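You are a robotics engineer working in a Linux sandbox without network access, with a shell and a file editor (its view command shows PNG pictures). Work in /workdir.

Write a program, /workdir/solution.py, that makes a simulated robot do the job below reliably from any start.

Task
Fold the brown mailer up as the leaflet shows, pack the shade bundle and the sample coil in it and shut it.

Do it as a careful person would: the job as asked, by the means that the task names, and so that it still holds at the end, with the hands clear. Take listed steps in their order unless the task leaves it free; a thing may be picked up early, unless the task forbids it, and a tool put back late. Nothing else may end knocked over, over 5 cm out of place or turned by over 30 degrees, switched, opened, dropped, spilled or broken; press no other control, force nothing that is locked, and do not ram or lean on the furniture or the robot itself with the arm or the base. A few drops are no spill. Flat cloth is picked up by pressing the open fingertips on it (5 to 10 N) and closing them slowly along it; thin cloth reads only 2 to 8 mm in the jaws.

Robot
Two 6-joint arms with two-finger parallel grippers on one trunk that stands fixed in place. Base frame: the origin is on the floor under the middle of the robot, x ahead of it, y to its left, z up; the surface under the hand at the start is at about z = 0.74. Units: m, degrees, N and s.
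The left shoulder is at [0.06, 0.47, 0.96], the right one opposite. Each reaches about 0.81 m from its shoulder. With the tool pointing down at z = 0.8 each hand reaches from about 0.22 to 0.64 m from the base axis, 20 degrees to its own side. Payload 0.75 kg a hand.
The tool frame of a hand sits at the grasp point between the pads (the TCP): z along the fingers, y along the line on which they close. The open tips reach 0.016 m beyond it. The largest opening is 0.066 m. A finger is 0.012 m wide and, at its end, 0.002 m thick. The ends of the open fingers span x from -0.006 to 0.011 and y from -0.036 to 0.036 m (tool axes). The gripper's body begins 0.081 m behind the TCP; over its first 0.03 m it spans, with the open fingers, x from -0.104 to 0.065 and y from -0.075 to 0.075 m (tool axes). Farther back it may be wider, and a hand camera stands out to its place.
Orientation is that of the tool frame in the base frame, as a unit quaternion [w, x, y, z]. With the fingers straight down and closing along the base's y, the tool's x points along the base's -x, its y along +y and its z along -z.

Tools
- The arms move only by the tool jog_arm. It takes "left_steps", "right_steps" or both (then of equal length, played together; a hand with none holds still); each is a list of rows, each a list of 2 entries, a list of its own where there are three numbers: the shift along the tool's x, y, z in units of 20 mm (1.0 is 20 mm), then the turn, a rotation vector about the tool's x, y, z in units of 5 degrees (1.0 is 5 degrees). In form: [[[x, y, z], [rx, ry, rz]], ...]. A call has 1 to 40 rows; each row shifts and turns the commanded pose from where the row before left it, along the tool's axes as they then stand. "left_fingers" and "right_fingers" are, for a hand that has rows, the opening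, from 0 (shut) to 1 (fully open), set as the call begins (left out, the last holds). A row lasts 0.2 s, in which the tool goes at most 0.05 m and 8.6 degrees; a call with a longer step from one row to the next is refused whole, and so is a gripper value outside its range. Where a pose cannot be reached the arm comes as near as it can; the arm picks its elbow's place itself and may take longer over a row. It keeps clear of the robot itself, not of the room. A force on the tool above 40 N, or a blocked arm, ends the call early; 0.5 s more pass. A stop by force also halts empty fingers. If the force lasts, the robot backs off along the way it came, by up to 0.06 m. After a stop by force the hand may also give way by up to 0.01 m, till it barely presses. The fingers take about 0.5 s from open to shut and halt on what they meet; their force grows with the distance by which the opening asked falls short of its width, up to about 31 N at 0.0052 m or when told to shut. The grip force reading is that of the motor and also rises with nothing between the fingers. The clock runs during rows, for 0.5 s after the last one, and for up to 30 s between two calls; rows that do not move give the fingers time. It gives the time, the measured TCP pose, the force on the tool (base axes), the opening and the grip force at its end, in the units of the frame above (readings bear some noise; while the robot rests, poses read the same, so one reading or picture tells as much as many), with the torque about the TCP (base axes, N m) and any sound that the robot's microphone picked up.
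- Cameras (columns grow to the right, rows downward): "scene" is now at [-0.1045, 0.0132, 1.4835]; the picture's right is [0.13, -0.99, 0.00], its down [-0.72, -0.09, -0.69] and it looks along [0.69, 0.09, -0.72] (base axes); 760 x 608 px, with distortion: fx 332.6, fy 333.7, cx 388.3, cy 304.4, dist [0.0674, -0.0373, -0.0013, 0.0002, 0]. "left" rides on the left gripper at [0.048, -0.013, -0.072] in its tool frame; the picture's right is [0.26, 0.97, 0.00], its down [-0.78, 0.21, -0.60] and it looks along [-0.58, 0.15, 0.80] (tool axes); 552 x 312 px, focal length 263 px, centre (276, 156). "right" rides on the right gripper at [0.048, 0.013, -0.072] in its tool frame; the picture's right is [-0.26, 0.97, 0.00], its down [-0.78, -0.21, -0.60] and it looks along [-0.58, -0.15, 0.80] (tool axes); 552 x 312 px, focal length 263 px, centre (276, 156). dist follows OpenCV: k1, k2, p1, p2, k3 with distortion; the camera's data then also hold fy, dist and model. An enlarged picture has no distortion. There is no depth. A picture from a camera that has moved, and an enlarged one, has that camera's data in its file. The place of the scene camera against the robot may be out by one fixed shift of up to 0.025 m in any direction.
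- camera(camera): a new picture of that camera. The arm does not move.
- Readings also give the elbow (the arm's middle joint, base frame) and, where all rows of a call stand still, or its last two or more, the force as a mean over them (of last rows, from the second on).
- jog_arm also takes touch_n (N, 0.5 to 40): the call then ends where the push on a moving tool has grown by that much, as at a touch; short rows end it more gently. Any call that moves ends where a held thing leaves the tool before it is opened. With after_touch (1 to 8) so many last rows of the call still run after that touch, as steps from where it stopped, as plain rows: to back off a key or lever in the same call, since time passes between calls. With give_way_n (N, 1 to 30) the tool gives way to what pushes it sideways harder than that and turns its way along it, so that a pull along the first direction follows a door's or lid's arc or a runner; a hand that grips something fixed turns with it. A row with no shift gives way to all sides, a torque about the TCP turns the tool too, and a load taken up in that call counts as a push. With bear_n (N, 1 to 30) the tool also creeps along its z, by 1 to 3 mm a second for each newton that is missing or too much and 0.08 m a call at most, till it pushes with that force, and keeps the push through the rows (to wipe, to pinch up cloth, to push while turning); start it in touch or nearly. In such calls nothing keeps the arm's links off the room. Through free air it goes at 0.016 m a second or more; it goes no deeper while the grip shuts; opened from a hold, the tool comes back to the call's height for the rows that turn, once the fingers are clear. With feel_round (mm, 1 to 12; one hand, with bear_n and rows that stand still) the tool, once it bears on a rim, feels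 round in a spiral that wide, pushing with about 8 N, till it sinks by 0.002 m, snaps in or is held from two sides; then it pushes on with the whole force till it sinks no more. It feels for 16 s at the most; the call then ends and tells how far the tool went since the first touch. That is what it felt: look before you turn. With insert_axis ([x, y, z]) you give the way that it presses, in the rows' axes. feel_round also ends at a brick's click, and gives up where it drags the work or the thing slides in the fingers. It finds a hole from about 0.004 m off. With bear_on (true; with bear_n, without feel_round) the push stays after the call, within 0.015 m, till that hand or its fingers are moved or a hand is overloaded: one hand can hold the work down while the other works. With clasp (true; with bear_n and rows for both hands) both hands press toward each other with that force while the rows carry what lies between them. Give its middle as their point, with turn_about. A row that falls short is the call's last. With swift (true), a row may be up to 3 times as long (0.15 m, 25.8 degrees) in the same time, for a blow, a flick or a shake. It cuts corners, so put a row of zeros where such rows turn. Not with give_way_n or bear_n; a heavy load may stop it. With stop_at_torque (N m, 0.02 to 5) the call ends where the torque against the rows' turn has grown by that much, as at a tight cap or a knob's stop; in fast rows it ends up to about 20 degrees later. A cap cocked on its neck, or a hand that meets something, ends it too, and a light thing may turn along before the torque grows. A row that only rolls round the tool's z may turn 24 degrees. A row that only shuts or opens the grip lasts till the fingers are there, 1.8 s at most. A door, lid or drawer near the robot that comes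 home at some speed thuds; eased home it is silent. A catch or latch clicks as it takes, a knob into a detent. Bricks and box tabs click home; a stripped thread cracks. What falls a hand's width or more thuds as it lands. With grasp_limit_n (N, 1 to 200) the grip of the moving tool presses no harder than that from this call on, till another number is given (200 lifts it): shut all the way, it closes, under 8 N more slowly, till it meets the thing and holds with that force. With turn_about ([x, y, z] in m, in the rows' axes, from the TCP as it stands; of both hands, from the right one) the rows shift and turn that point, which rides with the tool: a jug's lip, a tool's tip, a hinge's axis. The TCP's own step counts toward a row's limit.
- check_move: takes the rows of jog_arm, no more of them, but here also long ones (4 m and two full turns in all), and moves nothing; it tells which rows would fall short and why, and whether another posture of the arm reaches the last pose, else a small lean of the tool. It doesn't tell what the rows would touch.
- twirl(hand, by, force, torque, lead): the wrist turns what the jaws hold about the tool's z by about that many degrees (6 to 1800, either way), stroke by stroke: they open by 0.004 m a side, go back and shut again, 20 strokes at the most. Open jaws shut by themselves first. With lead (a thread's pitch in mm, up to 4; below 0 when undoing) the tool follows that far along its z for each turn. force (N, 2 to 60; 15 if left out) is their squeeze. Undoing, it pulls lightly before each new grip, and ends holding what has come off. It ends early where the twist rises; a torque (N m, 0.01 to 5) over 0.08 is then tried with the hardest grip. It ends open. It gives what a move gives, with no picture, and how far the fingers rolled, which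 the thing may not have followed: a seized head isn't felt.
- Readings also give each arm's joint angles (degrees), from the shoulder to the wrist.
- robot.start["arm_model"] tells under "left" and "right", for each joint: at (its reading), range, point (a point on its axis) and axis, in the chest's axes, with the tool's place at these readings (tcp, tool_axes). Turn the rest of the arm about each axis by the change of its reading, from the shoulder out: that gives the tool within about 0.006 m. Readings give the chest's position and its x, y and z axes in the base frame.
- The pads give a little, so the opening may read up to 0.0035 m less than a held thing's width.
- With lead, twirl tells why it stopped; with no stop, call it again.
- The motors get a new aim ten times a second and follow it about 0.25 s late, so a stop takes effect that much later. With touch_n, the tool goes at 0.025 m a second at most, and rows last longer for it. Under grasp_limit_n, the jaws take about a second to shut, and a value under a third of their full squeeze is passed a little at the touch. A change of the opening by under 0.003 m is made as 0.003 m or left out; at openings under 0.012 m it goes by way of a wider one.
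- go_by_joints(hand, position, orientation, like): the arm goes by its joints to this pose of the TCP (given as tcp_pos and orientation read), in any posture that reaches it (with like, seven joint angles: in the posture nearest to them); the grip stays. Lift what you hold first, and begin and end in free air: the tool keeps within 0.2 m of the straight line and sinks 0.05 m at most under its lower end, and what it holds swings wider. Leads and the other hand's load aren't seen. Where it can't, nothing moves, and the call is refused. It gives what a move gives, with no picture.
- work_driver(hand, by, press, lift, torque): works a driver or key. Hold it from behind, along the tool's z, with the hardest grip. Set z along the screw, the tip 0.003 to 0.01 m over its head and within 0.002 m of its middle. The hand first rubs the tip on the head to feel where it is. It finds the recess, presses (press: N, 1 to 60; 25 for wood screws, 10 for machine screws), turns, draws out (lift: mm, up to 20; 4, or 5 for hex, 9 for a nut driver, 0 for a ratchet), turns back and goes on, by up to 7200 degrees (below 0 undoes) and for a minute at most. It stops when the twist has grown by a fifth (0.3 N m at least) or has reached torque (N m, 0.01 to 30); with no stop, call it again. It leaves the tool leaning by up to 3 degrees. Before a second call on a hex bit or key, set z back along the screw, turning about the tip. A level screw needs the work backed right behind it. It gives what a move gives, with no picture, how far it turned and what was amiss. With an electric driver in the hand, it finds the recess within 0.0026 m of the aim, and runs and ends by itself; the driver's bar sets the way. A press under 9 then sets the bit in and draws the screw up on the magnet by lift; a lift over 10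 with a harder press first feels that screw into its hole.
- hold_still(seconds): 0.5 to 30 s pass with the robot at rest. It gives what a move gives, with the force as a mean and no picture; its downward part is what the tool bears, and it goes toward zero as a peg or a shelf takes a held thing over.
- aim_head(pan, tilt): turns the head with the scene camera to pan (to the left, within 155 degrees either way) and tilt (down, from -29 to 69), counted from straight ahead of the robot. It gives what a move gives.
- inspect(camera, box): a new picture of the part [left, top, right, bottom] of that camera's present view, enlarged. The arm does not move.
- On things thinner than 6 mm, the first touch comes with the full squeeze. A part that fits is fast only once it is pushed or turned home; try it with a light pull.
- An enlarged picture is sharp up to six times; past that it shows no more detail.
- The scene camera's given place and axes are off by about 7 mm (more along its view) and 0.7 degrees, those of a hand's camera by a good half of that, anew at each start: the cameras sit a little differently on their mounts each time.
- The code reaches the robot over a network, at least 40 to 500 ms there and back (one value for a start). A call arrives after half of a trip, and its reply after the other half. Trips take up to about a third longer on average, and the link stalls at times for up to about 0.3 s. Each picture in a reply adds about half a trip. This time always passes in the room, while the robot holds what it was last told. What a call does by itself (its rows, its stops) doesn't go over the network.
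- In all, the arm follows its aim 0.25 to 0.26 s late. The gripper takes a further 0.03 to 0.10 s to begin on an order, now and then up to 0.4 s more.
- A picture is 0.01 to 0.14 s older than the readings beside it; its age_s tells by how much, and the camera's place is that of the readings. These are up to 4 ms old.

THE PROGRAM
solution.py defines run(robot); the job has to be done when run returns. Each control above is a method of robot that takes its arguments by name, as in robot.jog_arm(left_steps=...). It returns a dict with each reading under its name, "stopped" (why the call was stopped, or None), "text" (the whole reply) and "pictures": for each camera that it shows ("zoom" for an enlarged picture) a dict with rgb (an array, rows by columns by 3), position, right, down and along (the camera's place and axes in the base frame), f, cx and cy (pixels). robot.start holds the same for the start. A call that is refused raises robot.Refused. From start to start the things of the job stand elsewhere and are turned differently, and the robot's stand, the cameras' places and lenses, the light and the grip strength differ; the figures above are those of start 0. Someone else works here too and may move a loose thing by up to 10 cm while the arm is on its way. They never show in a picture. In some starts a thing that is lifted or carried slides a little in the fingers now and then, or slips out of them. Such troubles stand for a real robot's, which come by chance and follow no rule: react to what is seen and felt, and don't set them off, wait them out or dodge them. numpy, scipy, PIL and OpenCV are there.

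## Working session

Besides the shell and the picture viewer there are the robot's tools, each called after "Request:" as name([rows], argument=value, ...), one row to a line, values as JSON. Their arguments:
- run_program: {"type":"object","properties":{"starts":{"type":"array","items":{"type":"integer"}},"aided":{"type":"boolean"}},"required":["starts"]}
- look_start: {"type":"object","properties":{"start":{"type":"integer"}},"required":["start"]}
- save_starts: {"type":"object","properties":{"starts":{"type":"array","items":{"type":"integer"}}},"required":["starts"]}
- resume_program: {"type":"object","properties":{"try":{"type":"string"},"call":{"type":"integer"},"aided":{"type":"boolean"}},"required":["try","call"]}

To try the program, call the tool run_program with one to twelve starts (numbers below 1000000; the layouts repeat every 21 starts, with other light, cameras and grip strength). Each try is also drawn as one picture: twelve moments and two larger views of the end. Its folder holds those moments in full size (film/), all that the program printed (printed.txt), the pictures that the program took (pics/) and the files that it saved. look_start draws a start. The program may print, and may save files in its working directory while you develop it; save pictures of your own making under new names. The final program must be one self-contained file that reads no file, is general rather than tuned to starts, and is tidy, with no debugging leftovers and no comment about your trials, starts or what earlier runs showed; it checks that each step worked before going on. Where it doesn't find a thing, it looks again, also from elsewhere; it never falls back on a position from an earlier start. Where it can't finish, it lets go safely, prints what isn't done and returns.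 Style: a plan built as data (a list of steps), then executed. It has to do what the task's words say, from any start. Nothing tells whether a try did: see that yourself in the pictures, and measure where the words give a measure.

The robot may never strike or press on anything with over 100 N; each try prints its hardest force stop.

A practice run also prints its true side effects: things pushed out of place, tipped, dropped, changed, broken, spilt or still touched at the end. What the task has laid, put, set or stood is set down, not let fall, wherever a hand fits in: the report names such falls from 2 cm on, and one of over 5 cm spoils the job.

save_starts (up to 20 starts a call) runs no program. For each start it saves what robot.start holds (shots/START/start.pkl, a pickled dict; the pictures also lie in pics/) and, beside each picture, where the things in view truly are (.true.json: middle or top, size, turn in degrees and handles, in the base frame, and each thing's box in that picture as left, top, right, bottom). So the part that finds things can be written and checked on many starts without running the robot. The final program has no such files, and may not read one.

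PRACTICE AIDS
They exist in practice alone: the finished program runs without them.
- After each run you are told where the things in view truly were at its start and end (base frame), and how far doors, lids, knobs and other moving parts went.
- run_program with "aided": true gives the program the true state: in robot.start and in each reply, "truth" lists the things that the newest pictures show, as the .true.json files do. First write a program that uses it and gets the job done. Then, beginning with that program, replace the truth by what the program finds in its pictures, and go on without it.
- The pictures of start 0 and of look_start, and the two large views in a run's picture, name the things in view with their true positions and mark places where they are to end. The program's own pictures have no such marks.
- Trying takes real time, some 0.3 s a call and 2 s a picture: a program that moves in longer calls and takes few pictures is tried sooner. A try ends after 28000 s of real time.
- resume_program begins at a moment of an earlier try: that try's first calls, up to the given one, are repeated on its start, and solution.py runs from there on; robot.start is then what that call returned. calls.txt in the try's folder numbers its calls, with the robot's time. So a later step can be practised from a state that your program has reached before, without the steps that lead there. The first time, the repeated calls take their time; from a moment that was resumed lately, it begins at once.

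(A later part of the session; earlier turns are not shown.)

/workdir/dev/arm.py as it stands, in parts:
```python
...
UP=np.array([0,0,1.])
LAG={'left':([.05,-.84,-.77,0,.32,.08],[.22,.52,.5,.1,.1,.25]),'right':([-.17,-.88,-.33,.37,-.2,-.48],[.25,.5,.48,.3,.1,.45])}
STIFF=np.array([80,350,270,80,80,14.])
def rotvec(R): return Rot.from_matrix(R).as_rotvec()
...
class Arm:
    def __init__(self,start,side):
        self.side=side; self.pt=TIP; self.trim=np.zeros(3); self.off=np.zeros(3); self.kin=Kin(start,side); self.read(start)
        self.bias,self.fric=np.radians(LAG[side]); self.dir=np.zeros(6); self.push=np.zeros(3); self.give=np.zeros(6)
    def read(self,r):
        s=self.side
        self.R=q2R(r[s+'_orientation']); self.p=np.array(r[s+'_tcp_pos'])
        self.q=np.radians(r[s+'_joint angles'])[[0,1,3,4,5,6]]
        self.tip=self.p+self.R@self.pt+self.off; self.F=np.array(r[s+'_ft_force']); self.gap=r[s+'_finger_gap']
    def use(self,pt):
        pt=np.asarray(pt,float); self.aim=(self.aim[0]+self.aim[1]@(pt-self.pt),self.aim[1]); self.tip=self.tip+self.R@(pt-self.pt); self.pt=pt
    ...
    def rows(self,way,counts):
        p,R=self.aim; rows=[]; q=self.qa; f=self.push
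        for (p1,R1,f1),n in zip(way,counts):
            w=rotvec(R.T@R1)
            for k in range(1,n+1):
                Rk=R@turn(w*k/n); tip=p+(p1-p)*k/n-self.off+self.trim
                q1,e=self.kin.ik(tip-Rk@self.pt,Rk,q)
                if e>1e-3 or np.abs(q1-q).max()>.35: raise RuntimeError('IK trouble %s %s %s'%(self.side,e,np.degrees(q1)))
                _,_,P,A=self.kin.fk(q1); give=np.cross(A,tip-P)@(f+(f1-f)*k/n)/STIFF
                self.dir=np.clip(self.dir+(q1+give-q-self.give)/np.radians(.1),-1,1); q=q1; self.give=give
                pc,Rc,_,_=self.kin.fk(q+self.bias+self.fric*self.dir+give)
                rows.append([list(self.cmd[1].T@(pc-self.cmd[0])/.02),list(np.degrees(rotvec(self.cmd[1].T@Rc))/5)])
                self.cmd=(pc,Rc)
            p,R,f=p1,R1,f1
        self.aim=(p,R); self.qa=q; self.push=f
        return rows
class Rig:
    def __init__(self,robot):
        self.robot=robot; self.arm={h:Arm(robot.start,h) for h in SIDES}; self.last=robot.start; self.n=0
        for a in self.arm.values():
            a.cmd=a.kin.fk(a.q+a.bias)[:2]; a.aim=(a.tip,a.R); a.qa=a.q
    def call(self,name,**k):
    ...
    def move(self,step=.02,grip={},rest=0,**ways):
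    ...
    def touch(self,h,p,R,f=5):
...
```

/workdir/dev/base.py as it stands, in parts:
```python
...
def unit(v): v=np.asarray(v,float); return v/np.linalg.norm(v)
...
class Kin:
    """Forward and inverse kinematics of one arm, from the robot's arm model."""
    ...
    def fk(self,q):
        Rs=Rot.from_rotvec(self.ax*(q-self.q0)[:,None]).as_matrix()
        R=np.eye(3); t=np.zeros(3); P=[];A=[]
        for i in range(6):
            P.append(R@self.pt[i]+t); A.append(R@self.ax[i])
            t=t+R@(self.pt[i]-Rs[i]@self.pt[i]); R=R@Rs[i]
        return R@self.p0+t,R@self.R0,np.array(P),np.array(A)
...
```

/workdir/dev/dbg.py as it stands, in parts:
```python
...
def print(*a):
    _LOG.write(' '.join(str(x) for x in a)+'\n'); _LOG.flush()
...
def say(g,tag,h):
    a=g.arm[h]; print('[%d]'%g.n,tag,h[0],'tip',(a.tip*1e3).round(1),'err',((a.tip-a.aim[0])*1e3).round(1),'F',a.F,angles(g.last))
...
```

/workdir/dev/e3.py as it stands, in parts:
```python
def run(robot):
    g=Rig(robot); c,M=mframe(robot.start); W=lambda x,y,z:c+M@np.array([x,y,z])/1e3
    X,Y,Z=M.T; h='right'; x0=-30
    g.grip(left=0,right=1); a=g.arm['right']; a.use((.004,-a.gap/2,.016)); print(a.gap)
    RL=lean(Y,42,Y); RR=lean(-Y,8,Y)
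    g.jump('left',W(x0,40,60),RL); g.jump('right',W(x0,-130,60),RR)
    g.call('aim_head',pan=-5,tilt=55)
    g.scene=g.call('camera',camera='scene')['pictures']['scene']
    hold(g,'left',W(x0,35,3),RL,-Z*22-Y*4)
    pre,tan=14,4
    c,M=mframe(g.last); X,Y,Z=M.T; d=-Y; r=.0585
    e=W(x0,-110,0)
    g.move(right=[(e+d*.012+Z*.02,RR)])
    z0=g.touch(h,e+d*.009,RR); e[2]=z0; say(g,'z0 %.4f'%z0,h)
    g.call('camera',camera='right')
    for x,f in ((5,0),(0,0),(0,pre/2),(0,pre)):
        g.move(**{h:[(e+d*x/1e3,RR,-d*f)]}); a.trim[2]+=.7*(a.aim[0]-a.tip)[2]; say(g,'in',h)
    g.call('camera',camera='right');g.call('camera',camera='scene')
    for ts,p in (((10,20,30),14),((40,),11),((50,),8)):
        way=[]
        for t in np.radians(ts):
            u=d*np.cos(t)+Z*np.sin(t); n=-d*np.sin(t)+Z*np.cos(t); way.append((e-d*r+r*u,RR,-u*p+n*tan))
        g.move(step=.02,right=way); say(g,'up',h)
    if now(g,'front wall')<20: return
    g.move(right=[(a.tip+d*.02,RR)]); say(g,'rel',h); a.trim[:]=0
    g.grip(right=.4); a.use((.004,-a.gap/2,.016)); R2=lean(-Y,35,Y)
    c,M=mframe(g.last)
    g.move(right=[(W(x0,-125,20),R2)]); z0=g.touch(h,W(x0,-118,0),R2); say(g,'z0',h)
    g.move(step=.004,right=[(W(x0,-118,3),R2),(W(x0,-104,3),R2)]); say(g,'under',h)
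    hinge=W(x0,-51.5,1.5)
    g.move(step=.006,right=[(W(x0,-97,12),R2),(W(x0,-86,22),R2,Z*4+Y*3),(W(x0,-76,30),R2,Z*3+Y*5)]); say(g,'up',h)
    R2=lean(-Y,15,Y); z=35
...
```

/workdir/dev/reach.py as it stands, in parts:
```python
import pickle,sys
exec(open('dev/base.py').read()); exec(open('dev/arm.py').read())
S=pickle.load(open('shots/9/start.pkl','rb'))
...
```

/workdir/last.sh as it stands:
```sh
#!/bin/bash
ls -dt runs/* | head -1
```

Request:
run_program(starts=[9,2], aided=true)

```text
start 9: the program ran to its end; ended at 251 s after 155 calls; force stops 0; side effects: none; picture: runs/022_start9/film.png
truly, at the start (base frame, m): brown mailer middle [0.375, -0.029, 0.741], turned -38.0 degrees; shade bundle middle [0.354, -0.317, 0.748], turned -120.0 degrees; brown mailer inside top [0.378, -0.026, 0.743], turned -38.0 degrees; sample coil middle [0.368, 0.335, 0.749], turned -146.0 degrees; brown mailer right front ear middle [0.415, -0.161, 0.741], turned to -0.0 degrees (shut 90.0, open 0.0); brown mailer front wall middle [0.326, -0.092, 0.741], turned to 0.0 degrees (shut 90.0, open 0.0); brown mailer left back ear middle [0.335, 0.103, 0.741], turned to 0.0 degrees (shut 90.0, open 0.0); brown mailer right outer wall middle [0.472, -0.104, 0.741], turned to -0.0 degrees (shut 90.0, open 0.0); brown mailer left lid wing middle [0.392, 0.162, 0.741], turned to 0.0 degrees (shut 90.0, open 0.0); brown mailer right wall top middle [0.498, -0.124, 0.741], turned to -0.0 degrees (shut 90.0, open 0.0); brown mailer left wall top middle [0.252, 0.067, 0.741], turned to -0.0 degrees (shut 90.0, open 0.0); brown mailer left outer wall middle [0.278, 0.047, 0.741], turned to -0.0 degrees (shut 90.0, open 0.0); brown mailer left inner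 wall middle [0.227, 0.087, 0.741], turned to -0.0 degrees (shut 90.0, open 0.0); brown mailer right inner wall middle [0.523, -0.144, 0.741], turned to -0.0 degrees (shut 90.0, open 0.0); brown mailer back wall middle [0.425, 0.035, 0.741], turned to -0.0 degrees (shut 90.0, open 0.0); brown mailer lid middle [0.474, 0.098, 0.741], turned to -0.0 degrees (shut 90.0, open 0.0)
truly, at the end (base frame, m): brown mailer middle [0.375, -0.029, 0.741], turned -38.0 degrees; shade bundle middle [0.354, -0.317, 0.748], turned -120.0 degrees; brown mailer inside top [0.378, -0.026, 0.743], turned -38.0 degrees; sample coil middle [0.368, 0.335, 0.749], turned -146.0 degrees; brown mailer right front ear middle [0.415, -0.161, 0.741], turned to -0.0 degrees (shut 90.0, open 0.0); brown mailer right inner wall middle [0.523, -0.144, 0.741], turned to -0.0 degrees (shut 90.0, open 0.0); brown mailer right wall top middle [0.498, -0.124, 0.741], turned to -0.0 degrees (shut 90.0, open 0.0); brown mailer tuck flap middle [0.52, 0.158, 0.741], turned to -0.0 degrees (shut 90.0, open 0.0); brown mailer right outer wall middle [0.472, -0.104, 0.741], turned to -0.0 degrees (shut 90.0, open 0.0); brown mailer left lid wing middle [0.392, 0.162, 0.741], turned to 0.0 degrees (shut 90.0, open 0.0); brown mailer lid middle [0.474, 0.098, 0.741], turned to -0.0 degrees (shut 90.0, open 0.0); brown mailer right back ear middle [0.513, -0.035, 0.741], turned to 0.0 degrees (shut 90.0, open 0.0); brown mailer front wall middle [0.326, -0.092, 0.741], turned to 0.0 degrees (shut 90.0, open 0.0); brown mailer left back ear middle [0.335, 0.103, 0.741], turned to 0.0 degrees (shut 90.0, open 0.0); brown mailer back wall middle [0.425, 0.035, 0.741], turned to -0.0 degrees (shut 90.0, open 0.0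); brown mailer right lid wing middle [0.556, 0.034, 0.741], turned to 0.0 degrees (shut 90.0, open 0.0)
truly, parts that move: brown mailer right front ear turns from 90 (shut) to 0 (open) degrees: -0 at the start, -0 to -0 on the way, -0 at the end; brown mailer front wall turns from 90 (shut) to 0 (open) degrees: 0 at the start, 0 to 0 on the way, 0 at the end; brown mailer left back ear turns from 90 (shut) to 0 (open) degrees: 0 at the start, 0 to 0 on the way, 0 at the end; brown mailer right outer wall turns from 90 (shut) to 0 (open) degrees: -0 at the start, -0 to -0 on the way, -0 at the end; brown mailer left lid wing turns from 90 (shut) to 0 (open) degrees: 0 at the start, 0 to 0 on the way, 0 at the end; brown mailer right wall top turns from 90 (shut) to 0 (open) degrees: -0 at the start, -0 to -0 on the way, -0 at the end; brown mailer left wall top turns from 90 (shut) to 0 (open) degrees: -0 at the start, -0 to -0 on the way, -0 at the end; brown mailer left outer wall turns from 90 (shut) to 0 (open) degrees: -0 at the start, -0 to -0 on the way, -0 at the end

start 2: the program ran to its end; ended at 287 s after 155 calls; force stops 0; side effects: none; picture: runs/022_start2/film.png
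truly, at the start (base frame, m): brown mailer middle [0.341, -0.035, 0.741], turned -90.0 degrees; shade bundle middle [0.622, -0.321, 0.748], turned -50.0 degrees; brown mailer inside top [0.345, -0.035, 0.743], turned -90.0 degrees; sample coil middle [0.448, 0.323, 0.749], turned 30.0 degrees; brown mailer right inner wall middle [0.342, -0.223, 0.741], turned to -0.0 degrees (shut 90.0, open 0.0); brown mailer right wall top middle [0.342, -0.191, 0.741], turned to -0.0 degrees (shut 90.0, open 0.0); brown mailer right outer wall middle [0.342, -0.158, 0.741], turned to -0.0 degrees (shut 90.0, open 0.0); brown mailer right back ear middle [0.421, -0.147, 0.741], turned to 0.0 degrees (shut 90.0, open 0.0); brown mailer left wall top middle [0.341, 0.121, 0.741], turned to -0.0 degrees (shut 90.0, open 0.0); brown mailer right front ear middle [0.262, -0.147, 0.741], turned to -0.0 degrees (shut 90.0, open 0.0); brown mailer left inner wall middle [0.341, 0.153, 0.741], turned to -0.0 degrees (shut 90.0, open 0.0); brown mailer left outer wall middle [0.341, 0.088, 0.741], turned to -0.0 degrees (shut 90.0, open 0.0); brown mailer left front ear middle [0.262, 0.077, 0.741], turned to -0.0 degrees (shut 90.0, open 0.0); brown mailer left back ear middle [0.421, 0.078, 0.741], turned to 0.0 degrees (shut 90.0, open 0.0); brown mailer right lid wing middle [0.502, -0.138, 0.741], turned to 0.0 degrees (shut 90.0, open 0.0); brown mailer back wall middle [0.423, -0.035, 0.741], turned to -0.0 degrees (shut 90.0, open 0.0)
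truly, at the end (base frame, m): brown mailer middle [0.341, -0.035, 0.741], turned -90.0 degrees; shade bundle middle [0.622, -0.321, 0.748], turned -50.0 degrees; brown mailer inside top [0.345, -0.035, 0.743], turned -90.0 degrees; sample coil middle [0.448, 0.323, 0.749], turned 30.0 degrees; brown mailer right inner wall middle [0.342, -0.223, 0.741], turned to -0.0 degrees (shut 90.0, open 0.0); brown mailer right wall top middle [0.342, -0.191, 0.741], turned to -0.0 degrees (shut 90.0, open 0.0); brown mailer left lid wing middle [0.502, 0.069, 0.741], turned to 0.0 degrees (shut 90.0, open 0.0); brown mailer right outer wall middle [0.342, -0.158, 0.741], turned to -0.0 degrees (shut 90.0, open 0.0); brown mailer left back ear middle [0.421, 0.078, 0.741], turned to 0.0 degrees (shut 90.0, open 0.0); brown mailer right back ear middle [0.421, -0.147, 0.741], turned to 0.0 degrees (shut 90.0, open 0.0); brown mailer left inner wall middle [0.341, 0.153, 0.741], turned to -0.0 degrees (shut 90.0, open 0.0); brown mailer left wall top middle [0.341, 0.121, 0.741], turned to -0.0 degrees (shut 90.0, open 0.0); brown mailer right front ear middle [0.262, -0.147, 0.741], turned to -0.0 degrees (shut 90.0, open 0.0); brown mailer left outer wall middle [0.341, 0.088, 0.741], turned to -0.0 degrees (shut 90.0, open 0.0); brown mailer right lid wing middle [0.502, -0.138, 0.741], turned to 0.0 degrees (shut 90.0, open 0.0); brown mailer lid middle [0.502, -0.035, 0.741], turned to -0.0 degrees (shut 90.0, open 0.0)
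truly, parts that move: brown mailer right inner wall turns from 90 (shut) to 0 (open) degrees: -0 at the start, -0 to -0 on the way, -0 at the end; brown mailer right wall top turns from 90 (shut) to 0 (open) degrees: -0 at the start, -0 to -0 on the way, -0 at the end; brown mailer right outer wall turns from 90 (shut) to 0 (open) degrees: -0 at the start, -0 to -0 on the way, -0 at the end; brown mailer right back ear turns from 90 (shut) to 0 (open) degrees: 0 at the start, 0 to 0 on the way, 0 at the end; brown mailer left wall top turns from 90 (shut) to 0 (open) degrees: -0 at the start, -0 to -0 on the way, -0 at the end; brown mailer right front ear turns from 90 (shut) to 0 (open) degrees: -0 at the start, -0 to -0 on the way, -0 at the end; brown mailer left inner wall turns from 90 (shut) to 0 (open) degrees: -0 at the start, -0 to -0 on the way, -0 at the end; brown mailer left outer wall turns from 90 (shut) to 0 (open) degrees: -0 at the start, -0 to -0 on the way, -0 at the end
```

```bash
cd /workdir; cat > dev/fitb.py <<'E'
import pickle,sys
exec(open('dev/base.py').read())
np.set_printoptions(precision=3)
def feats(K,q):
    p,R,P,A=K.fk(q); z=np.array([0,0,-1.])
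    pts=[P[2],P[4],p-R[:,2]*.1,p-R[:,2]*.1+R[:,0]*.05]; first=[1,2,5,5]
    return np.array([[np.cross(A[i],c-P[i])@z if i<=f else 0 for c,f in zip(pts,first)] for i in range(6)])
for h in ('left','right'):
  for run in ('9','2'):
    S=pickle.load(open('shots/%s/start.pkl'%run,'rb')); K=Kin(S,h)
    D=[d[h] for d in pickle.load(open('runs/022_start%s/D.pkl'%run,'rb'))]
    print(h,run)
    G=np.array([feats(K,d[3]) for d in D]); dq=np.degrees([d[3]-d[2] for d in D]); e=np.degrees([d[4]-d[3] for d in D]); j=np.array([d[1] for d in D])
    for i in range(6):
        m=(np.abs(dq[:,i])>1.2)&(j<8); s=np.sign(dq[:,i])
        g=G[:,i]@np.array([.8,.6,1.2,0])
        X=np.c_[np.ones(len(e)),s,g,s*np.abs(g)][m]
        if i==0: X=X[:,:2]
        if i==5: X=np.c_[np.ones(len(e)),s,G[:,i,3]][m]
        c=np.linalg.lstsq(X,e[m,i],rcond=None)[0]; c0=np.linalg.lstsq(X[:,:2],e[m,i],rcond=None)[0]
        k=np.where(j==8)[0]
        print(i,m.sum(),c0,'%.3f'%np.std(X[:,:2]@c0-e[m,i]),c,'%.3f'%np.std(X@c-e[m,i]),'g %.2f %.2f'%(g.min(),g.max()),'creep %.3f'%np.std(e[k,i]-e[k-1,i]))
E
python3 dev/fitb.py
```

```text
left 9
0 25 [ 0.044 -0.258] 0.109 [ 0.044 -0.258] 0.109 g 0.00 0.00 creep 0.067
1 36 [ 1.046 -0.646] 0.269 [ 0.174 -0.191  0.991 -0.54 ] 0.191 g 0.56 1.14 creep 0.096
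2 49 [ 0.376 -0.527] 0.303 [-0.121 -0.09   1.093 -0.959] 0.300 g 0.36 0.50 creep 0.177
3 34 [-0.046 -0.258] 0.229 [-0.039 -0.236  5.924 -0.522] 0.175 g -0.05 0.04 creep 0.098
4 38 [ 0.019 -0.269] 0.224 [ 0.042 -0.31   2.05   1.886] 0.219 g -0.04 0.04 creep 0.110
5 36 [ 0.051 -0.456] 0.280 [ 0.036 -0.455 -6.349] 0.270 g -0.00 0.00 creep 0.116
left 2
0 29 [ 0.06  -0.227] 0.080 [ 0.06  -0.227] 0.080 g 0.00 0.00 creep 0.059
1 31 [ 1.028 -0.691] 0.257 [ 0.161 -0.543  0.943 -0.19 ] 0.171 g 0.61 1.26 creep 0.086
2 39 [ 0.555 -0.479] 0.362 [-0.573 -1.401  2.515  2.058] 0.330 g 0.35 0.50 creep 0.137
3 32 [-0.064 -0.213] 0.212 [ 0.01  -0.192  5.664  0.147] 0.138 g -0.06 0.05 creep 0.046
4 39 [-0.016 -0.23 ] 0.207 [ 0.035 -0.194  2.665 -0.559] 0.189 g -0.08 0.02 creep 0.133
5 44 [-0.003 -0.362] 0.189 [-0.004 -0.36   2.009] 0.187 g -0.00 0.00 creep 0.062
right 9
0 23 [-0.011 -0.179] 0.121 [-0.011 -0.179] 0.121 g 0.00 0.00 creep 0.046
1 39 [ 1.075 -0.757] 0.260 [-0.262  0.205  1.419 -1.028] 0.171 g 0.71 1.16 creep 0.099
2 50 [ 0.538 -0.603] 0.280 [-0.012 -0.552  1.197 -0.101] 0.277 g 0.37 0.52 creep 0.144
3 38 [ 0.014 -0.232] 0.201 [-0.019 -0.154  3.037 -1.926] 0.173 g -0.06 0.05 creep 0.035
4 41 [-0.118 -0.254] 0.256 [-0.119 -0.251 -0.041 -0.118] 0.256 g -0.06 0.03 creep 0.067
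5 38 [-0.022 -0.361] 0.288 [-0.013 -0.372 -5.813] 0.277 g -0.00 0.00 creep 0.045
right 2
0 21 [-0.041 -0.22 ] 0.107 [-0.041 -0.22 ] 0.107 g 0.00 0.00 creep 0.053
1 30 [ 0.964 -0.802] 0.211 [ 0.286  0.077  0.706 -0.914] 0.122 g 0.69 1.22 creep 0.081
2 38 [ 0.7   -0.655] 0.266 [ 0.007 -0.108  1.533 -1.212] 0.257 g 0.37 0.53 creep 0.125
3 23 [ 0.018 -0.219] 0.164 [ 0.014 -0.234  4.114  3.426] 0.158 g -0.03 0.06 creep 0.046
4 39 [-0.098 -0.249] 0.260 [-0.004 -0.151  4.86  -1.678] 0.183 g -0.08 0.03 creep 0.096
5 37 [ 0.023 -0.359] 0.205 [ 0.022 -0.363  1.111] 0.205 g -0.00 0.00 creep 0.067
```

```bash
cd /workdir; python3 - <<'E'
import pickle,numpy as np
np.set_printoptions(precision=2,suppress=True,linewidth=200)
D=[d['left'] for d in pickle.load(open('runs/022_start9/D.pkl','rb'))]
for d in D[:45]: print(d[0],d[1],np.degrees(d[3]).round(0) if d[1]==0 else '',np.degrees(d[3]-d[2]),np.degrees(d[4]-d[3]),d[5])
E
```

```text
0 0 [ 43.  28. 100. -29.  54. -48.] [ 0.14  1.08 -1.46  0.05  0.89 -0.25] [0.14 0.56 0.58 0.05 0.15 0.51] [-3.9  2.7  0.9]
0 1  [ 0.05  0.19 -0.11  0.32 -0.05 -0.25] [0.09 0.47 0.59 0.13 0.1  0.16] [-4.1  2.   0.5]
0 2  [-0.39  1.01 -1.27  0.75  1.11  0.98] [ 0.08  0.45  0.85  0.18 -0.11 -0.32] [-3.6  3.7  0.8]
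0 3  [ 2.04  0.64  0.66 -2.59  0.2   3.68] [-0.25  0.51  0.2   0.27 -0.21 -0.41] [-0.8  1.   2. ]
0 4  [-2.73  1.05 -0.79 -0.85 -0.58 -2.89] [ 0.37  0.56  0.79  0.02 -0.04  0.58] [-3.5  3.8  1. ]
0 5  [ 2.98 -1.03 -4.06  5.49  8.04  0.48] [-0.    1.69  0.65 -0.27 -0.27 -0.2 ] [-1.   1.1 -1.7]
0 6  [-0.06 -0.1   0.39  0.18 -0.16 -0.  ] [ 0.05  1.79  0.26 -0.35 -0.01 -0.1 ] [ 1.2 -0.6 -1.3]
0 7  [ 0.39 -0.03  0.79 -0.73 -0.15  0.91] [-0.24  1.83 -0.33  0.28 -0.06 -0.21] [ 3.8 -3.6 -1.1]
0 8  [ 0.39 -0.03  0.79 -0.73 -0.15  0.91] [-0.24  1.73 -0.13  0.18  0.04 -0.11] [ 3.2 -2.6 -0.7]
1 0 [ 32.  39.  76.   0.  69. -55.] [-0.66  0.07  0.37  0.82 -0.54 -0.85] [ 0.13  0.46  0.44 -0.24 -0.22  0.27] [ 1.1 -0.6  0.5]
1 1  [ 0.26  0.59 -0.55 -0.46 -0.17  0.43] [-0.12  0.47  0.89  0.12  0.05 -0.26] [-4.9  2.8  1.2]
1 2  [-0.97 -2.08  5.04  1.47 -2.38  0.66] [ 0.34  2.14 -0.25 -0.25  0.33 -0.12] [ 6.1 -4.8 -1.7]
1 3  [ 0.14 -0.68  0.67 -0.1   0.04 -0.17] [ 0.1   2.12 -0.23 -0.05  0.09  0.05] [ 4.9 -3.7 -3.8]
1 4  [ 0.51  0.83 -3.18 -0.1   2.63 -0.09] [-0.3   1.28  1.15 -0.05 -0.34  0.14] [-2.   2.4 -0.4]
1 5  [-0.18  0.49 -0.35  0.19  0.1  -0.39] [-0.03  0.8   0.7  -0.24  0.06  0.33] [-4.8  2.8  0. ]
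1 6  [ 0.93  1.61 -5.79  0.71  6.12 -0.08] [-0.26  0.39  1.29 -0.25 -0.56  0.31] [-6.1  3.8  0.4]
1 7  [ 0.58  1.59  1.62 -1.25 -3.14  1.58] [-0.24  0.6  -0.12  0.    0.29 -0.48] [ 1.9 -1.1  2. ]
1 8  [ 0.58  1.59  1.62 -1.25 -3.14  1.58] [-0.14  0.6   0.18 -0.1   0.09 -0.48] [1.4 0.3 1.4]
2 0 [ 39.  41.  73. -17.  77.  31.] [ 1.44  2.71 -5.74 -3.23  5.5   0.82] [-0.14  0.73  0.68  0.41 -0.08 -0.52] [-5.8  5.3  0.8]
2 1  [ 1.09 -1.65  2.48  0.14  1.2   1.01] [-0.24  1.98  0.01  0.06 -0.18 -0.34] [ 5.6 -4.5 -1.4]
2 2  [-0.7   4.14 -4.43 -0.7   0.06  1.13] [ 0.27  0.64  0.44  0.27  0.36 -0.77] [-5.2  4.   0.7]
2 3  [ 1.45  1.17 -0.89 -1.61  1.56  3.47] [-0.18  0.48  0.93  0.37 -0.3  -0.44] [-5.7  5.3  0.9]
2 4  [-0.5  -3.64  7.97 -0.62 -3.93  0.03] [ 0.32  2.12 -0.14  0.29  0.13 -0.27] [ 5.2 -4.4 -1.4]
2 5  [ 0.36 -0.29  0.52 -0.15 -0.04  0.54] [-0.04  2.01  0.04  0.24 -0.02 -0.5 ] [ 4.1 -4.9 -2. ]
2 6  [-2.66  3.51 -9.27  2.21  6.15 -4.29] [ 0.22 -0.21  2.21 -0.27 -0.97  0.78] [-6.   4.6  1.5]
2 7  [ 1.05  1.84 -3.9   3.14  3.64  0.83] [-0.13  0.56  1.21 -0.11 -0.31 -0.25] [-5.4  5.7  1. ]
2 8  [ 1.05  1.84 -3.9   3.14  3.64  0.83] [-0.03  0.56  1.11 -0.11 -0.31 -0.15] [-3.8  4.4  0.3]
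3 0 [ 31.  19. 105.  17.  50. -45.] [-1.93  3.08 -2.64  0.81  1.05 -1.51] [ 0.4   0.21  0.96 -0.45 -0.12  0.48] [-5.   2.3 -0.1]
3 1  [ 0.25 -0.13 -0.41 -0.2   0.36  0.72] [ 0.05  0.44  0.78 -0.15  0.02 -0.23] [-3.9  3.4 -0.8]
3 2  [ 0.65  0.78 -2.55 -0.17  4.55  1.63] [-0.1   0.36  0.93 -0.18 -0.13  0.04] [-3.6  2.2  0.6]
3 3  [ 1.06 -0.11 -2.17 -0.29  1.86  3.51] [-0.06  0.47  1.1  -0.29 -0.29 -0.17] [-4.1  2.1 -0.1]
3 4  [ 0.61 -3.57  4.07 -2.3   0.23  2.45] [-0.28  1.44  0.13  0.21  0.18 -0.73] [ 4.  -2.4 -0.8]
3 5  [-0.08  0.63 -0.85  0.31  0.34 -0.83] [-0.2   0.82  0.88 -0.2   0.24  0.1 ] [-2.5  1.7 -0.5]
3 6  [-0.16 -0.08 -0.11 -0.19  0.41  0.5 ] [-0.03  0.9   0.9  -0.01 -0.07 -0.3 ] [-1.6  0.7 -1.1]
3 7  [-0.06  1.49 -1.94  0.08  2.08 -0.71] [ 0.02  0.11  1.14 -0.18 -0.14  0.41] [-3.9  2.6  0. ]
3 8  [-0.06  1.49 -1.94  0.08  2.08 -0.71] [ 0.02  0.21  0.94 -0.18 -0.14  0.41] [-4.1  1.7  0.3]
4 0 [ 16.  33.  83.  27.  69. -10.] [-0.09  0.65 -0.55  0.1  -0.08  0.17] [-0.1   0.34  1.06 -0.33 -0.   -0.29] [-5.6  1.8  0.7]
4 1  [-1.19 -0.79 -0.52 -1.83  2.6  -1.59] [ 0.19  1.24  0.98 -0.09 -0.11  0.4 ] [-3.1  0.5 -0.8]
4 2  [-0.38  0.03 -0.29  0.06  0.27 -0.12] [ 0.07  1.21  0.78 -0.15  0.03  0.22] [-5.1  0.9 -0.6]
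4 3  [ 0.22 -0.15  0.78  0.1  -0.76 -1.  ] [-0.14  1.35  0.19 -0.15 -0.12  0.22] [ 4.9 -1.3 -0.3]
4 4  [ 0.14 -0.26  0.86  0.11 -1.04  0.62] [-0.28  1.61 -0.17 -0.26  0.33 -0.4 ] [ 5.7 -0.9 -0.3]
4 5  [-0.18  0.21 -0.69 -0.14  0.74  0.01] [-0.11  1.3   0.63 -0.12 -0.51 -0.31] [ 3.5 -2.  -2.1]
4 6  [ 1.31  2.21 -4.9  -1.4   2.67 -1.59] [-0.12  0.69  0.73 -0.22  0.02  0.68] [-5.7  1.2 -0.7]
4 7  [ 0.59 -3.8   5.13 -0.53 -1.1   2.96] [-0.31  1.99 -0.3  -0.09  0.42 -0.48] [ 7.  -1.4 -0.4]
4 8  [ 0.59 -3.8   5.13 -0.53 -1.1   2.96] [-0.31  1.89 -0.2  -0.09  0.32 -0.38] [ 6.7 -1.  -1.7]
```

```bash
cd /workdir; cat > dev/fitb.py <<'E'
import pickle,sys
exec(open('dev/base.py').read())
np.set_printoptions(precision=3)
def feats(K,q):
    p,R,P,A=K.fk(q); z=np.array([0,0,-1.])
    pts=[P[2],P[4],p-R[:,2]*.1,p-R[:,2]*.1+R[:,0]*.05]; first=[1,2,5,5]
    return np.array([[np.cross(A[i],c-P[i])@z if i<=f else 0 for c,f in zip(pts,first)] for i in range(6)])
G=[];dq=[];e=[];j=[];Q=[];H=[]
for h in ('left','right'):
  for run in ('9','2'):
    S=pickle.load(open('shots/%s/start.pkl'%run,'rb')); K=Kin(S,h)
    for d in pickle.load(open('runs/022_start%s/D.pkl'%run,'rb')):
        d=d[h]; G.append(feats(K,d[3])); dq.append(np.degrees(d[3]-d[2])); e.append(np.degrees(d[4]-d[3])); j.append(d[1]); Q.append(d[4]); H.append(h+run)
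G,dq,e,j,Q,H=map(np.array,(G,dq,e,j,Q,H))
for i in range(6):
    m=(np.abs(dq[:,i])>(1.5 if i in(1,2) else .7))&(j<8); s=np.sign(dq[:,i])
    g=G[:,i]@np.array([.8,.6,1.2,0])
    X=np.c_[np.ones(len(e)),s,g,s*np.abs(g),dq[:,i]][m]
    c=np.linalg.lstsq(X,e[m,i],rcond=None)[0]; r=e[m,i]-X@c
    print(i,m.sum(),c,'%.3f'%r.std(),[round(r[H[m]==k].mean(),2) for k in sorted(set(H))],[round((r*s[m])[H[m]==k].mean(),2) for k in sorted(set(H))])
    best=[]
    for k in np.arange(2,400,.5):
        v=0
        for hh in set(H):
            mm=H[m]==hh; Y=np.c_[np.sin(k*Q[m,i]),np.cos(k*Q[m,i])][mm]; Y=np.c_[Y,Y*s[m][mm,None]]
            v+=((r[mm]-Y@np.linalg.lstsq(Y,r[mm],rcond=None)[0])**2).sum()
        best.append((round(np.sqrt(v/m.sum()),3),k))
    print('   ',sorted(best)[:3],np.median([b[0] for b in best]))
E
python3 dev/fitb.py
```

```text
0 145 [ 0.016 -0.239  0.     0.     0.005] 0.107 [np.float64(0.05), np.float64(0.02), np.float64(-0.05), np.float64(-0.02)] [np.float64(-0.01), np.float64(-0.0), np.float64(0.01), np.float64(0.01)]
    [(np.float64(0.094), np.float64(229.0)), (np.float64(0.094), np.float64(229.5)), (np.float64(0.094), np.float64(230.0))] 0.1
1 115 [ 0.13  -0.011  0.977 -0.627 -0.046] 0.191 [np.float64(-0.0), np.float64(0.06), np.float64(-0.11), np.float64(0.03)] [np.float64(0.02), np.float64(0.05), np.float64(-0.05), np.float64(-0.03)]
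    [(np.float64(0.165), np.float64(2.0)), (np.float64(0.166), np.float64(2.5)), (np.float64(0.166), np.float64(281.0))] 0.18
2 149 [-0.004 -0.383  1.155  0.126 -0.059] 0.299 [np.float64(0.03), np.float64(-0.12), np.float64(0.12), np.float64(0.01)] [np.float64(0.09), np.float64(0.03), np.float64(-0.04), np.float64(-0.07)]
    [(np.float64(0.266), np.float64(247.0)), (np.float64(0.266), np.float64(301.5)), (np.float64(0.267), np.float64(210.5))] 0.284
3 174 [-0.021 -0.144  4.121  0.182 -0.03 ] 0.169 [np.float64(-0.01), np.float64(-0.0), np.float64(0.01), np.float64(0.0)] [np.float64(-0.0), np.float64(-0.02), np.float64(0.03), np.float64(0.01)]
    [(np.float64(0.154), np.float64(326.5)), (np.float64(0.154), np.float64(327.0)), (np.float64(0.155), np.float64(190.5))] 0.162
4 233 [ 0.008 -0.144  3.435  0.135 -0.024] 0.217 [np.float64(0.03), np.float64(0.05), np.float64(-0.03), np.float64(-0.05)] [np.float64(0.02), np.float64(-0.02), np.float64(0.0), np.float64(0.0)]
    [(np.float64(0.202), np.float64(82.0)), (np.float64(0.202), np.float64(82.5)), (np.float64(0.202), np.float64(83.0))] 0.21
5 228 [   -0.007    -0.323 -1297.812   944.893    -0.021] 0.234 [np.float64(0.0), np.float64(0.02), np.float64(-0.0), np.float64(-0.02)] [np.float64(0.02), np.float64(-0.03), np.float64(0.02), np.float64(-0.02)]
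    [(np.float64(0.215), np.float64(189.5)), (np.float64(0.215), np.float64(299.5)), (np.float64(0.217), np.float64(189.0))] 0.226
```

```bash
cd /workdir; cat > dev/fitc.py <<'E'
import pickle,sys
exec(open('dev/base.py').read())
from scipy.optimize import least_squares
np.set_printoptions(precision=3)
def grav(K,q):
    p,R,P,A=K.fk(q); z=np.array([0,0,-1.])
    pts=[P[2],P[4],p-R[:,2]*.1]; first=[1,2,5]
    return np.array([[np.cross(A[i],c-P[i])@z if i<=f else 0 for c,f in zip(pts,first)] for i in range(6)])@[.8,.6,1.2]
T=[]
for h in ('left','right'):
  for run in ('9','2'):
    S=pickle.load(open('shots/%s/start.pkl'%run,'rb')); K=Kin(S,h)
    for d in pickle.load(open('runs/022_start%s/D.pkl'%run,'rb')):
        d=d[h]; p,R,P,A=K.fk(d[3]); tip=p+R@[.004,0,.016]; r=unit((tip-P[0])*[1,1,0])
        J=np.array([r,np.cross([0,0,1],r),[0,0,1]])@np.cross(A,tip-P).T*np.pi/180*1e3
        T.append((d[1],np.degrees(d[2]),np.degrees(d[3]),np.degrees(d[4]),grav(K,d[3]),J))
def res(x,ret=0):
    b,f,v=x[:6],x[6:12],x[12:18]; out=[]; o2=[]
    for k,(j,q0,q1,q,g,J) in enumerate(T):
        if j in(0,8): continue
        fr=f*np.array([1,g[1],1,1,1,1]); c=q1+b*g
        pr=np.clip(T[k-1][3],c-fr,c+fr); pr=pr-v*(pr-T[k-1][3]); out.append(q-pr); o2.append(J@(q-pr))
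    return (np.array(out),np.array(o2)) if ret else np.array(out).ravel()
x=least_squares(res,np.r_[0,1.1,1.15,4,3.4,0,.23,.7,.5,.2,.2,.35,np.zeros(6)+.01]).x
print(x.reshape(3,6)); a,c=res(x,1); print(a.std(0),c.std(0),np.abs(c).max(0)); print(np.corrcoef(a.T))
dq=np.array([np.abs(t[2]-t[1]).max() for t in T if t[0] not in(0,8)]); print(a[dq<1.5].std(0),c[dq<1.5].std(0),c[dq>3].std(0))
E
python3 dev/fitc.py
```

```text
[[   0.       1.138    1.081    4.283    2.661 -952.701]
 [   0.247    0.673    0.38     0.139    0.089    0.317]
 [  -0.009    0.055    0.058    0.03     0.038    0.024]]
[0.089 0.14  0.224 0.154 0.208 0.208] [0.739 0.609 0.76 ] [2.608 2.622 3.82 ]
[[ 1.     0.035 -0.064 -0.361  0.052  0.394]
 [ 0.035  1.    -0.698  0.055  0.402  0.001]
 [-0.064 -0.698  1.    -0.005 -0.701 -0.046]
 [-0.361  0.055 -0.005  1.    -0.066 -0.598]
 [ 0.052  0.402 -0.701 -0.066  1.     0.081]
 [ 0.394  0.001 -0.046 -0.598  0.081  1.   ]]
[0.068 0.115 0.19  0.148 0.198 0.192] [0.694 0.47  0.686] [0.793 0.73  0.847]
```

```bash
cd /workdir; python3 - <<'E'
s=open('dev/arm.py').read()
s=s.replace("""LAG={'left':([.05,-.84,-.77,0,.32,.08],[.22,.52,.5,.1,.1,.25]),'right':([-.17,-.88,-.33,.37,-.2,-.48],[.25,.5,.48,.3,.1,.45])}
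""","""SAG=np.radians([0,1.138,1.081,4.2,2.7,0]); FRICTION=np.radians([.247,.673,.40,.14,.1,.32])
""")
s=s.replace("self.bias,self.fric=np.radians(LAG[side]); ","")
s=s.replace("""    def use(self,pt):""","""    def weight(self,q):
        p,R,P,A=self.kin.fk(q); w=np.zeros(6)
        for c,m,n in ((P[2],.8,2),(P[4],.6,3),(p-R[:,2]*.1,1.2,6)): w[:n]-=m*np.cross(A[:n],c-P[:n])[:,2]
        return w
    def use(self,pt):""")
s=s.replace("""                pc,Rc,_,_=self.kin.fk(q+self.bias+self.fric*self.dir+give)
""","""                w_=self.weight(q); fric=FRICTION.copy(); fric[1]*=max(.4,abs(w_[1]-give[1]*STIFF[1]/12))
                pc,Rc,_,_=self.kin.fk(q-SAG*w_+fric*self.dir*self.fs+give)
""")
s=s.replace("a.cmd=a.kin.fk(a.q+a.bias)[:2]","a.cmd=a.kin.fk(a.q-SAG*a.weight(a.q))[:2]")
s=s.replace("self.side=side;","self.side=side; self.fs=1;")
open('dev/arm.py','w').write(s)
s=open('dev/e3.py').read()
s=s.replace("""    g.move(right=[(e+d*.012+Z*.02,RR)])
    z0=g.touch(h,e+d*.009,RR); e[2]=z0; say(g,'z0 %.4f'%z0,h)
    g.call('camera',camera='right')
    for x,f in ((5,0),(0,0),(0,pre/2),(0,pre)):
        g.move(**{h:[(e+d*x/1e3,RR,-d*f)]}); a.trim[2]+=.7*(a.aim[0]-a.tip)[2]; say(g,'in',h)
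    g.call('camera',camera='right');g.call('camera',camera='scene')
""","""    g.move(right=[(e+d*.016+Z*.02,RR),(e+d*.012+Z*.008,RR)]); say(g,'above',h)
    g.move(right=[(e+d*.008+Z*.001,RR),(e+d*.008+Z*.001,RR,-Z*5)]); say(g,'down',h); e[2]=a.tip[2]
    for x,f,fz in ((4,3,4),(0,4,4),(0,8,3),(0,pre,2)):
        g.move(**{h:[(e+d*x/1e3,RR,-d*f-Z*fz)]}); say(g,'in',h)
""").replace("(((10,20,30),14),((40,),11),((50,),8))","(((10,20),14),((30,),14),((40,),14))").replace("pre,tan=14,4","pre,tan=14,5")
s+="    g.call('aim_head',pan=150,tilt=0); g.call('camera',camera='scene')\n"
open('dev/e3.py','w').write(s)
E
cat dev/base.py dev/arm.py dev/dbg.py dev/e3.py > solution.py
```

```text
(no output)
```

Request:
run_program(starts=[9], aided=true)

```text
start 9: the program ran to its end; ended at 22 s after 17 calls; force stops 0; side effects: mailer is still touched; picture: runs/023_start9/film.png
truly, at the start (base frame, m): brown mailer middle [0.375, -0.029, 0.741], turned -38.0 degrees; shade bundle middle [0.354, -0.317, 0.748], turned -120.0 degrees; brown mailer inside top [0.378, -0.026, 0.743], turned -38.0 degrees; sample coil middle [0.368, 0.335, 0.749], turned -146.0 degrees; brown mailer right front ear middle [0.415, -0.161, 0.741], turned to -0.0 degrees (shut 90.0, open 0.0); brown mailer front wall middle [0.326, -0.092, 0.741], turned to 0.0 degrees (shut 90.0, open 0.0); brown mailer left back ear middle [0.335, 0.103, 0.741], turned to 0.0 degrees (shut 90.0, open 0.0); brown mailer right outer wall middle [0.472, -0.104, 0.741], turned to -0.0 degrees (shut 90.0, open 0.0); brown mailer left lid wing middle [0.392, 0.162, 0.741], turned to 0.0 degrees (shut 90.0, open 0.0); brown mailer right wall top middle [0.498, -0.124, 0.741], turned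 to -0.0 degrees (shut 90.0, open 0.0); brown mailer left wall top middle [0.252, 0.067, 0.741], turned to -0.0 degrees (shut 90.0, open 0.0); brown mailer left outer wall middle [0.278, 0.047, 0.741], turned to -0.0 degrees (shut 90.0, open 0.0); brown mailer left inner wall middle [0.227, 0.087, 0.741], turned to -0.0 degrees (shut 90.0, open 0.0); brown mailer right inner wall middle [0.523, -0.144, 0.741], turned to -0.0 degrees (shut 90.0, open 0.0); brown mailer back wall middle [0.425, 0.035, 0.741], turned to -0.0 degrees (shut 90.0, open 0.0); brown mailer lid middle [0.474, 0.098, 0.741], turned to -0.0 degrees (shut 90.0, open 0.0)
truly, at the end (base frame, m): brown mailer middle [0.378, -0.027, 0.741], turned -37.0 degrees; shade bundle middle [0.354, -0.317, 0.748], turned -120.0 degrees; brown mailer inside top [0.381, -0.024, 0.743], turned -37.0 degrees; sample coil middle [0.368, 0.335, 0.749], turned -146.0 degrees; brown mailer back wall middle [0.428, 0.038, 0.742], turned to 0.3 degrees (shut 90.0, open 0.0); brown mailer front wall middle [0.33, -0.091, 0.745], turned to 7.7 degrees (shut 90.0, open 0.0); brown mailer left back ear middle [0.337, 0.105, 0.742], turned to 0.1 degrees (shut 90.0, open 0.0); brown mailer left front ear middle [0.241, -0.022, 0.745], turned to 0.0 degrees (shut 90.0, open 0.0); brown mailer left outer wall middle [0.281, 0.048, 0.742], turned to 0.6 degrees (shut 90.0, open 0.0); brown mailer lid middle [0.476, 0.101, 0.742], turned to -0.0 degrees (shut 90.0, open 0.0); brown mailer right back ear middle [0.516, -0.031, 0.742], turned to 0.1 degrees (shut 90.0, open 0.0); brown mailer left wall top middle [0.254, 0.067, 0.742], turned to -0.0 degrees (shut 90.0, open 0.0); brown mailer left lid wing middle [0.393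, 0.164, 0.742], turned to 0.0 degrees (shut 90.0, open 0.0); brown mailer right front ear middle [0.42, -0.158, 0.745], turned to 0.2 degrees (shut 90.0, open 0.0); brown mailer right outer wall middle [0.476, -0.101, 0.742], turned to 0.1 degrees (shut 90.0, open 0.0); brown mailer right lid wing middle [0.558, 0.039, 0.742], turned to 0.0 degrees (shut 90.0, open 0.0)
truly, parts that move: brown mailer right front ear turns from 90 (shut) to 0 (open) degrees: -0 at the start, -0 to 0.2 on the way, 0.2 at the end; brown mailer front wall turns from 90 (shut) to 0 (open) degrees: 0 at the start, 0 to 19.9 on the way, 7.7 at the end; brown mailer left back ear turns from 90 (shut) to 0 (open) degrees: 0 at the start, 0 to 0.1 on the way, 0.1 at the end; brown mailer right outer wall turns from 90 (shut) to 0 (open) degrees: -0 at the start, -0 to 0.1 on the way, 0.1 at the end; brown mailer left lid wing turns from 90 (shut) to 0 (open) degrees: 0 at the start, 0 to 0 on the way, 0 at the end; brown mailer right wall top turns from 90 (shut) to 0 (open) degrees: -0 at the start, -0 to -0 on the way, -0 at the end; brown mailer left wall top turns from 90 (shut) to 0 (open) degrees: -0 at the start, -0 to -0 on the way, -0 at the end; brown mailer left outer wall turns from 90 (shut) to 0 (open) degrees: -0 at the start, -0 to 0.6 on the way, 0.6 at the end
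```

```bash
cd /workdir; d=$(./last.sh); echo $d; cat $d/log.txt
```

```text
runs/023_start9
0.066
[8] hold l tip [372.9  16.9 742.5] err [ 0.  -0.2 -0.1] F [ 4.2  2.9 19.8] M[0.375, -0.029, 0.741] -38.0 t0 
[9] above r tip [ 276.5 -107.6  748.1] err [ 0.2 -1.   0.1] F [-2.1 -3.2  1. ] M[0.375, -0.029, 0.741] -38.0 t0 
[10] down r tip [ 277.5 -106.6  741.8] err [-1.2 -3.1  0.8] F [-1.5 -2.6  8.2] M[0.375, -0.029, 0.741] -38.0 t0 
[11] in r tip [ 279.9 -103.3  741.8] err [-1.3 -3.  -0. ] F [ -7.7 -10.3  11.3] M[0.375, -0.029, 0.741] -38.0 t0 
[12] in r tip [283.8 -97.8 741.9] err [ 0.2 -0.6  0.1] F [-6.4 -7.2  4.2] M[0.375, -0.029, 0.741] -38.0 t0 
[13] in r tip [284.1 -97.3 742.1] err [ 0.5 -0.1  0.3] F [ -7.4 -10.1  -1.9] M[0.375, -0.029, 0.741] -38.0 t0 
[14] in r tip [288.1 -96.  742.4] err [4.5 1.2 0.6] F [-5.3 -7.9 -1.9] M[0.378, -0.027, 0.741] -37.0 t0 Lo=1
[15] up r tip [289.6 -94.7 758.3] err [ 3.8 -0.3 -3.5] F [-7.  -8.9 -5.9] M[0.378, -0.027, 0.742] -37.0 t1 F=14 B=1 Lo=1
[16] up r tip [290.8 -92.9 765. ] err [ 2.3 -1.9 -6. ] F [ -6.6 -10.5  -5.1] M[0.378, -0.027, 0.742] -37.0 t1 F=20 B=1 Lo=1
[17] up r tip [301.6 -79.2 778.8] err [ 9.5  7.3 -0.6] F [-1.6 -1.6 -1.9] M[0.378, -0.027, 0.741] -37.0 t0 F=8 Lo=1
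```

```bash
cd /workdir; sed -i "s/(((10,20),14),((30,),14),((40,),14))/(((10,20),14),((30,),15))/; s/'front wall')<20/'front wall')<5/" dev/e3.py; cat dev/base.py dev/arm.py dev/dbg.py dev/e3.py > solution.py
```

```text
(no output)
```

Request:
run_program(starts=[9], aided=true)

```text
start 9: the program crashed; ended at 24 s after 18 calls; force stops 0; side effects: mailer is still touched; picture: runs/024_start9/film.png
truly, at the start (base frame, m): brown mailer middle [0.375, -0.029, 0.741], turned -38.0 degrees; shade bundle middle [0.354, -0.317, 0.748], turned -120.0 degrees; brown mailer inside top [0.378, -0.026, 0.743], turned -38.0 degrees; sample coil middle [0.368, 0.335, 0.749], turned -146.0 degrees; brown mailer right front ear middle [0.415, -0.161, 0.741], turned to -0.0 degrees (shut 90.0, open 0.0); brown mailer front wall middle [0.326, -0.092, 0.741], turned to 0.0 degrees (shut 90.0, open 0.0); brown mailer left back ear middle [0.335, 0.103, 0.741], turned to 0.0 degrees (shut 90.0, open 0.0); brown mailer right outer wall middle [0.472, -0.104, 0.741], turned to -0.0 degrees (shut 90.0, open 0.0); brown mailer left lid wing middle [0.392, 0.162, 0.741], turned to 0.0 degrees (shut 90.0, open 0.0); brown mailer right wall top middle [0.498, -0.124, 0.741], turned to -0.0 degrees (shut 90.0, open 0.0); brown mailer left wall top middle [0.252, 0.067, 0.741], turned to -0.0 degrees (shut 90.0, open 0.0); brown mailer left outer wall middle [0.278, 0.047, 0.741], turned to -0.0 degrees (shut 90.0, open 0.0); brown mailer left inner wall middle [0.227, 0.087, 0.741], turned to -0.0 degrees (shut 90.0, open 0.0); brown mailer right inner wall middle [0.523, -0.144, 0.741], turned to -0.0 degrees (shut 90.0, open 0.0); brown mailer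 back wall middle [0.425, 0.035, 0.741], turned to -0.0 degrees (shut 90.0, open 0.0); brown mailer lid middle [0.474, 0.098, 0.741], turned to -0.0 degrees (shut 90.0, open 0.0)
truly, at the end (base frame, m): brown mailer middle [0.378, -0.027, 0.741], turned -37.0 degrees; shade bundle middle [0.354, -0.317, 0.748], turned -120.0 degrees; brown mailer inside top [0.38, -0.024, 0.743], turned -37.0 degrees; sample coil middle [0.368, 0.335, 0.749], turned -146.0 degrees; brown mailer back wall middle [0.427, 0.038, 0.742], turned to 0.3 degrees (shut 90.0, open 0.0); brown mailer front wall middle [0.329, -0.091, 0.745], turned to 6.1 degrees (shut 90.0, open 0.0); brown mailer left back ear middle [0.337, 0.105, 0.742], turned to 0.1 degrees (shut 90.0, open 0.0); brown mailer left front ear middle [0.24, -0.022, 0.744], turned to 0.0 degrees (shut 90.0, open 0.0); brown mailer left outer wall middle [0.28, 0.048, 0.742], turned to 0.5 degrees (shut 90.0, open 0.0); brown mailer lid middle [0.475, 0.101, 0.742], turned to -0.0 degrees (shut 90.0, open 0.0); brown mailer right back ear middle [0.515, -0.032, 0.742], turned to 0.0 degrees (shut 90.0, open 0.0); brown mailer right front ear middle [0.419, -0.158, 0.745], turned to 0.1 degrees (shut 90.0, open 0.0); brown mailer left lid wing middle [0.393, 0.164, 0.742], turned to 0.0 degrees (shut 90.0, open 0.0); brown mailer left wall top middle [0.254, 0.068, 0.742], turned to -0.0 degrees (shut 90.0, open 0.0); brown mailer right outer wall middle [0.476, -0.102, 0.742], turned to 0.1 degrees (shut 90.0, open 0.0); brown mailer right lid wing middle [0.557, 0.038, 0.742], turned to 0.0 degrees (shut 90.0, open 0.0)
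truly, parts that move: brown mailer right front ear turns from 90 (shut) to 0 (open) degrees: -0 at the start, -0 to 0.1 on the way, 0.1 at the end; brown mailer front wall turns from 90 (shut) to 0 (open) degrees: 0 at the start, 0 to 23.1 on the way, 6.1 at the end; brown mailer left back ear turns from 90 (shut) to 0 (open) degrees: 0 at the start, 0 to 0.1 on the way, 0.1 at the end; brown mailer right outer wall turns from 90 (shut) to 0 (open) degrees: -0 at the start, -0 to 0.1 on the way, 0.1 at the end; brown mailer left lid wing turns from 90 (shut) to 0 (open) degrees: 0 at the start, 0 to 0 on the way, 0 at the end; brown mailer right wall top turns from 90 (shut) to 0 (open) degrees: -0 at the start, -0 to -0 on the way, -0 at the end; brown mailer left wall top turns from 90 (shut) to 0 (open) degrees: -0 at the start, -0 to -0 on the way, -0 at the end; brown mailer left outer wall turns from 90 (shut) to 0 (open) degrees: -0 at the start, -0 to 0.5 on the way, 0.5 at the end
Traceback (most recent call last):
  File "solution.py", line 193, in run
    g.move(right=[(W(x0,-125,20),R2)]); z0=g.touch(h,W(x0,-118,0),R2); say(g,'z0',h)
    ~~~~~~^^^^^^^^^^^^^^^^^^^^^^^^^^^^
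  File "solution.py", line 108, in move
    rows={h:self.arm[h].rows(w,counts)+[[[0,0,0],[0,0,0]]]*rest for h,w in ways.items()}
            ~~~~~~~~~~~~~~~~^^^^^^^^^^
  File "solution.py", line 74, in rows
    if e>1e-3 or np.abs(q1-q).max()>.35: raise RuntimeError('IK trouble %s %s %s'%(self.side,e,np.degrees(q1)))
                                         ^^^^^^^^^^^^^^^^^^^^^^^^^^^^^^^^^^^^^^^^^^^^^^^^^^^^^^^^^^^^^^^^^^^^^^
RuntimeError: IK trouble right 0.0047479188353035965 [ 60.0724  23.4261 125.6426 -79.4704   4.0757 175.    ]
```

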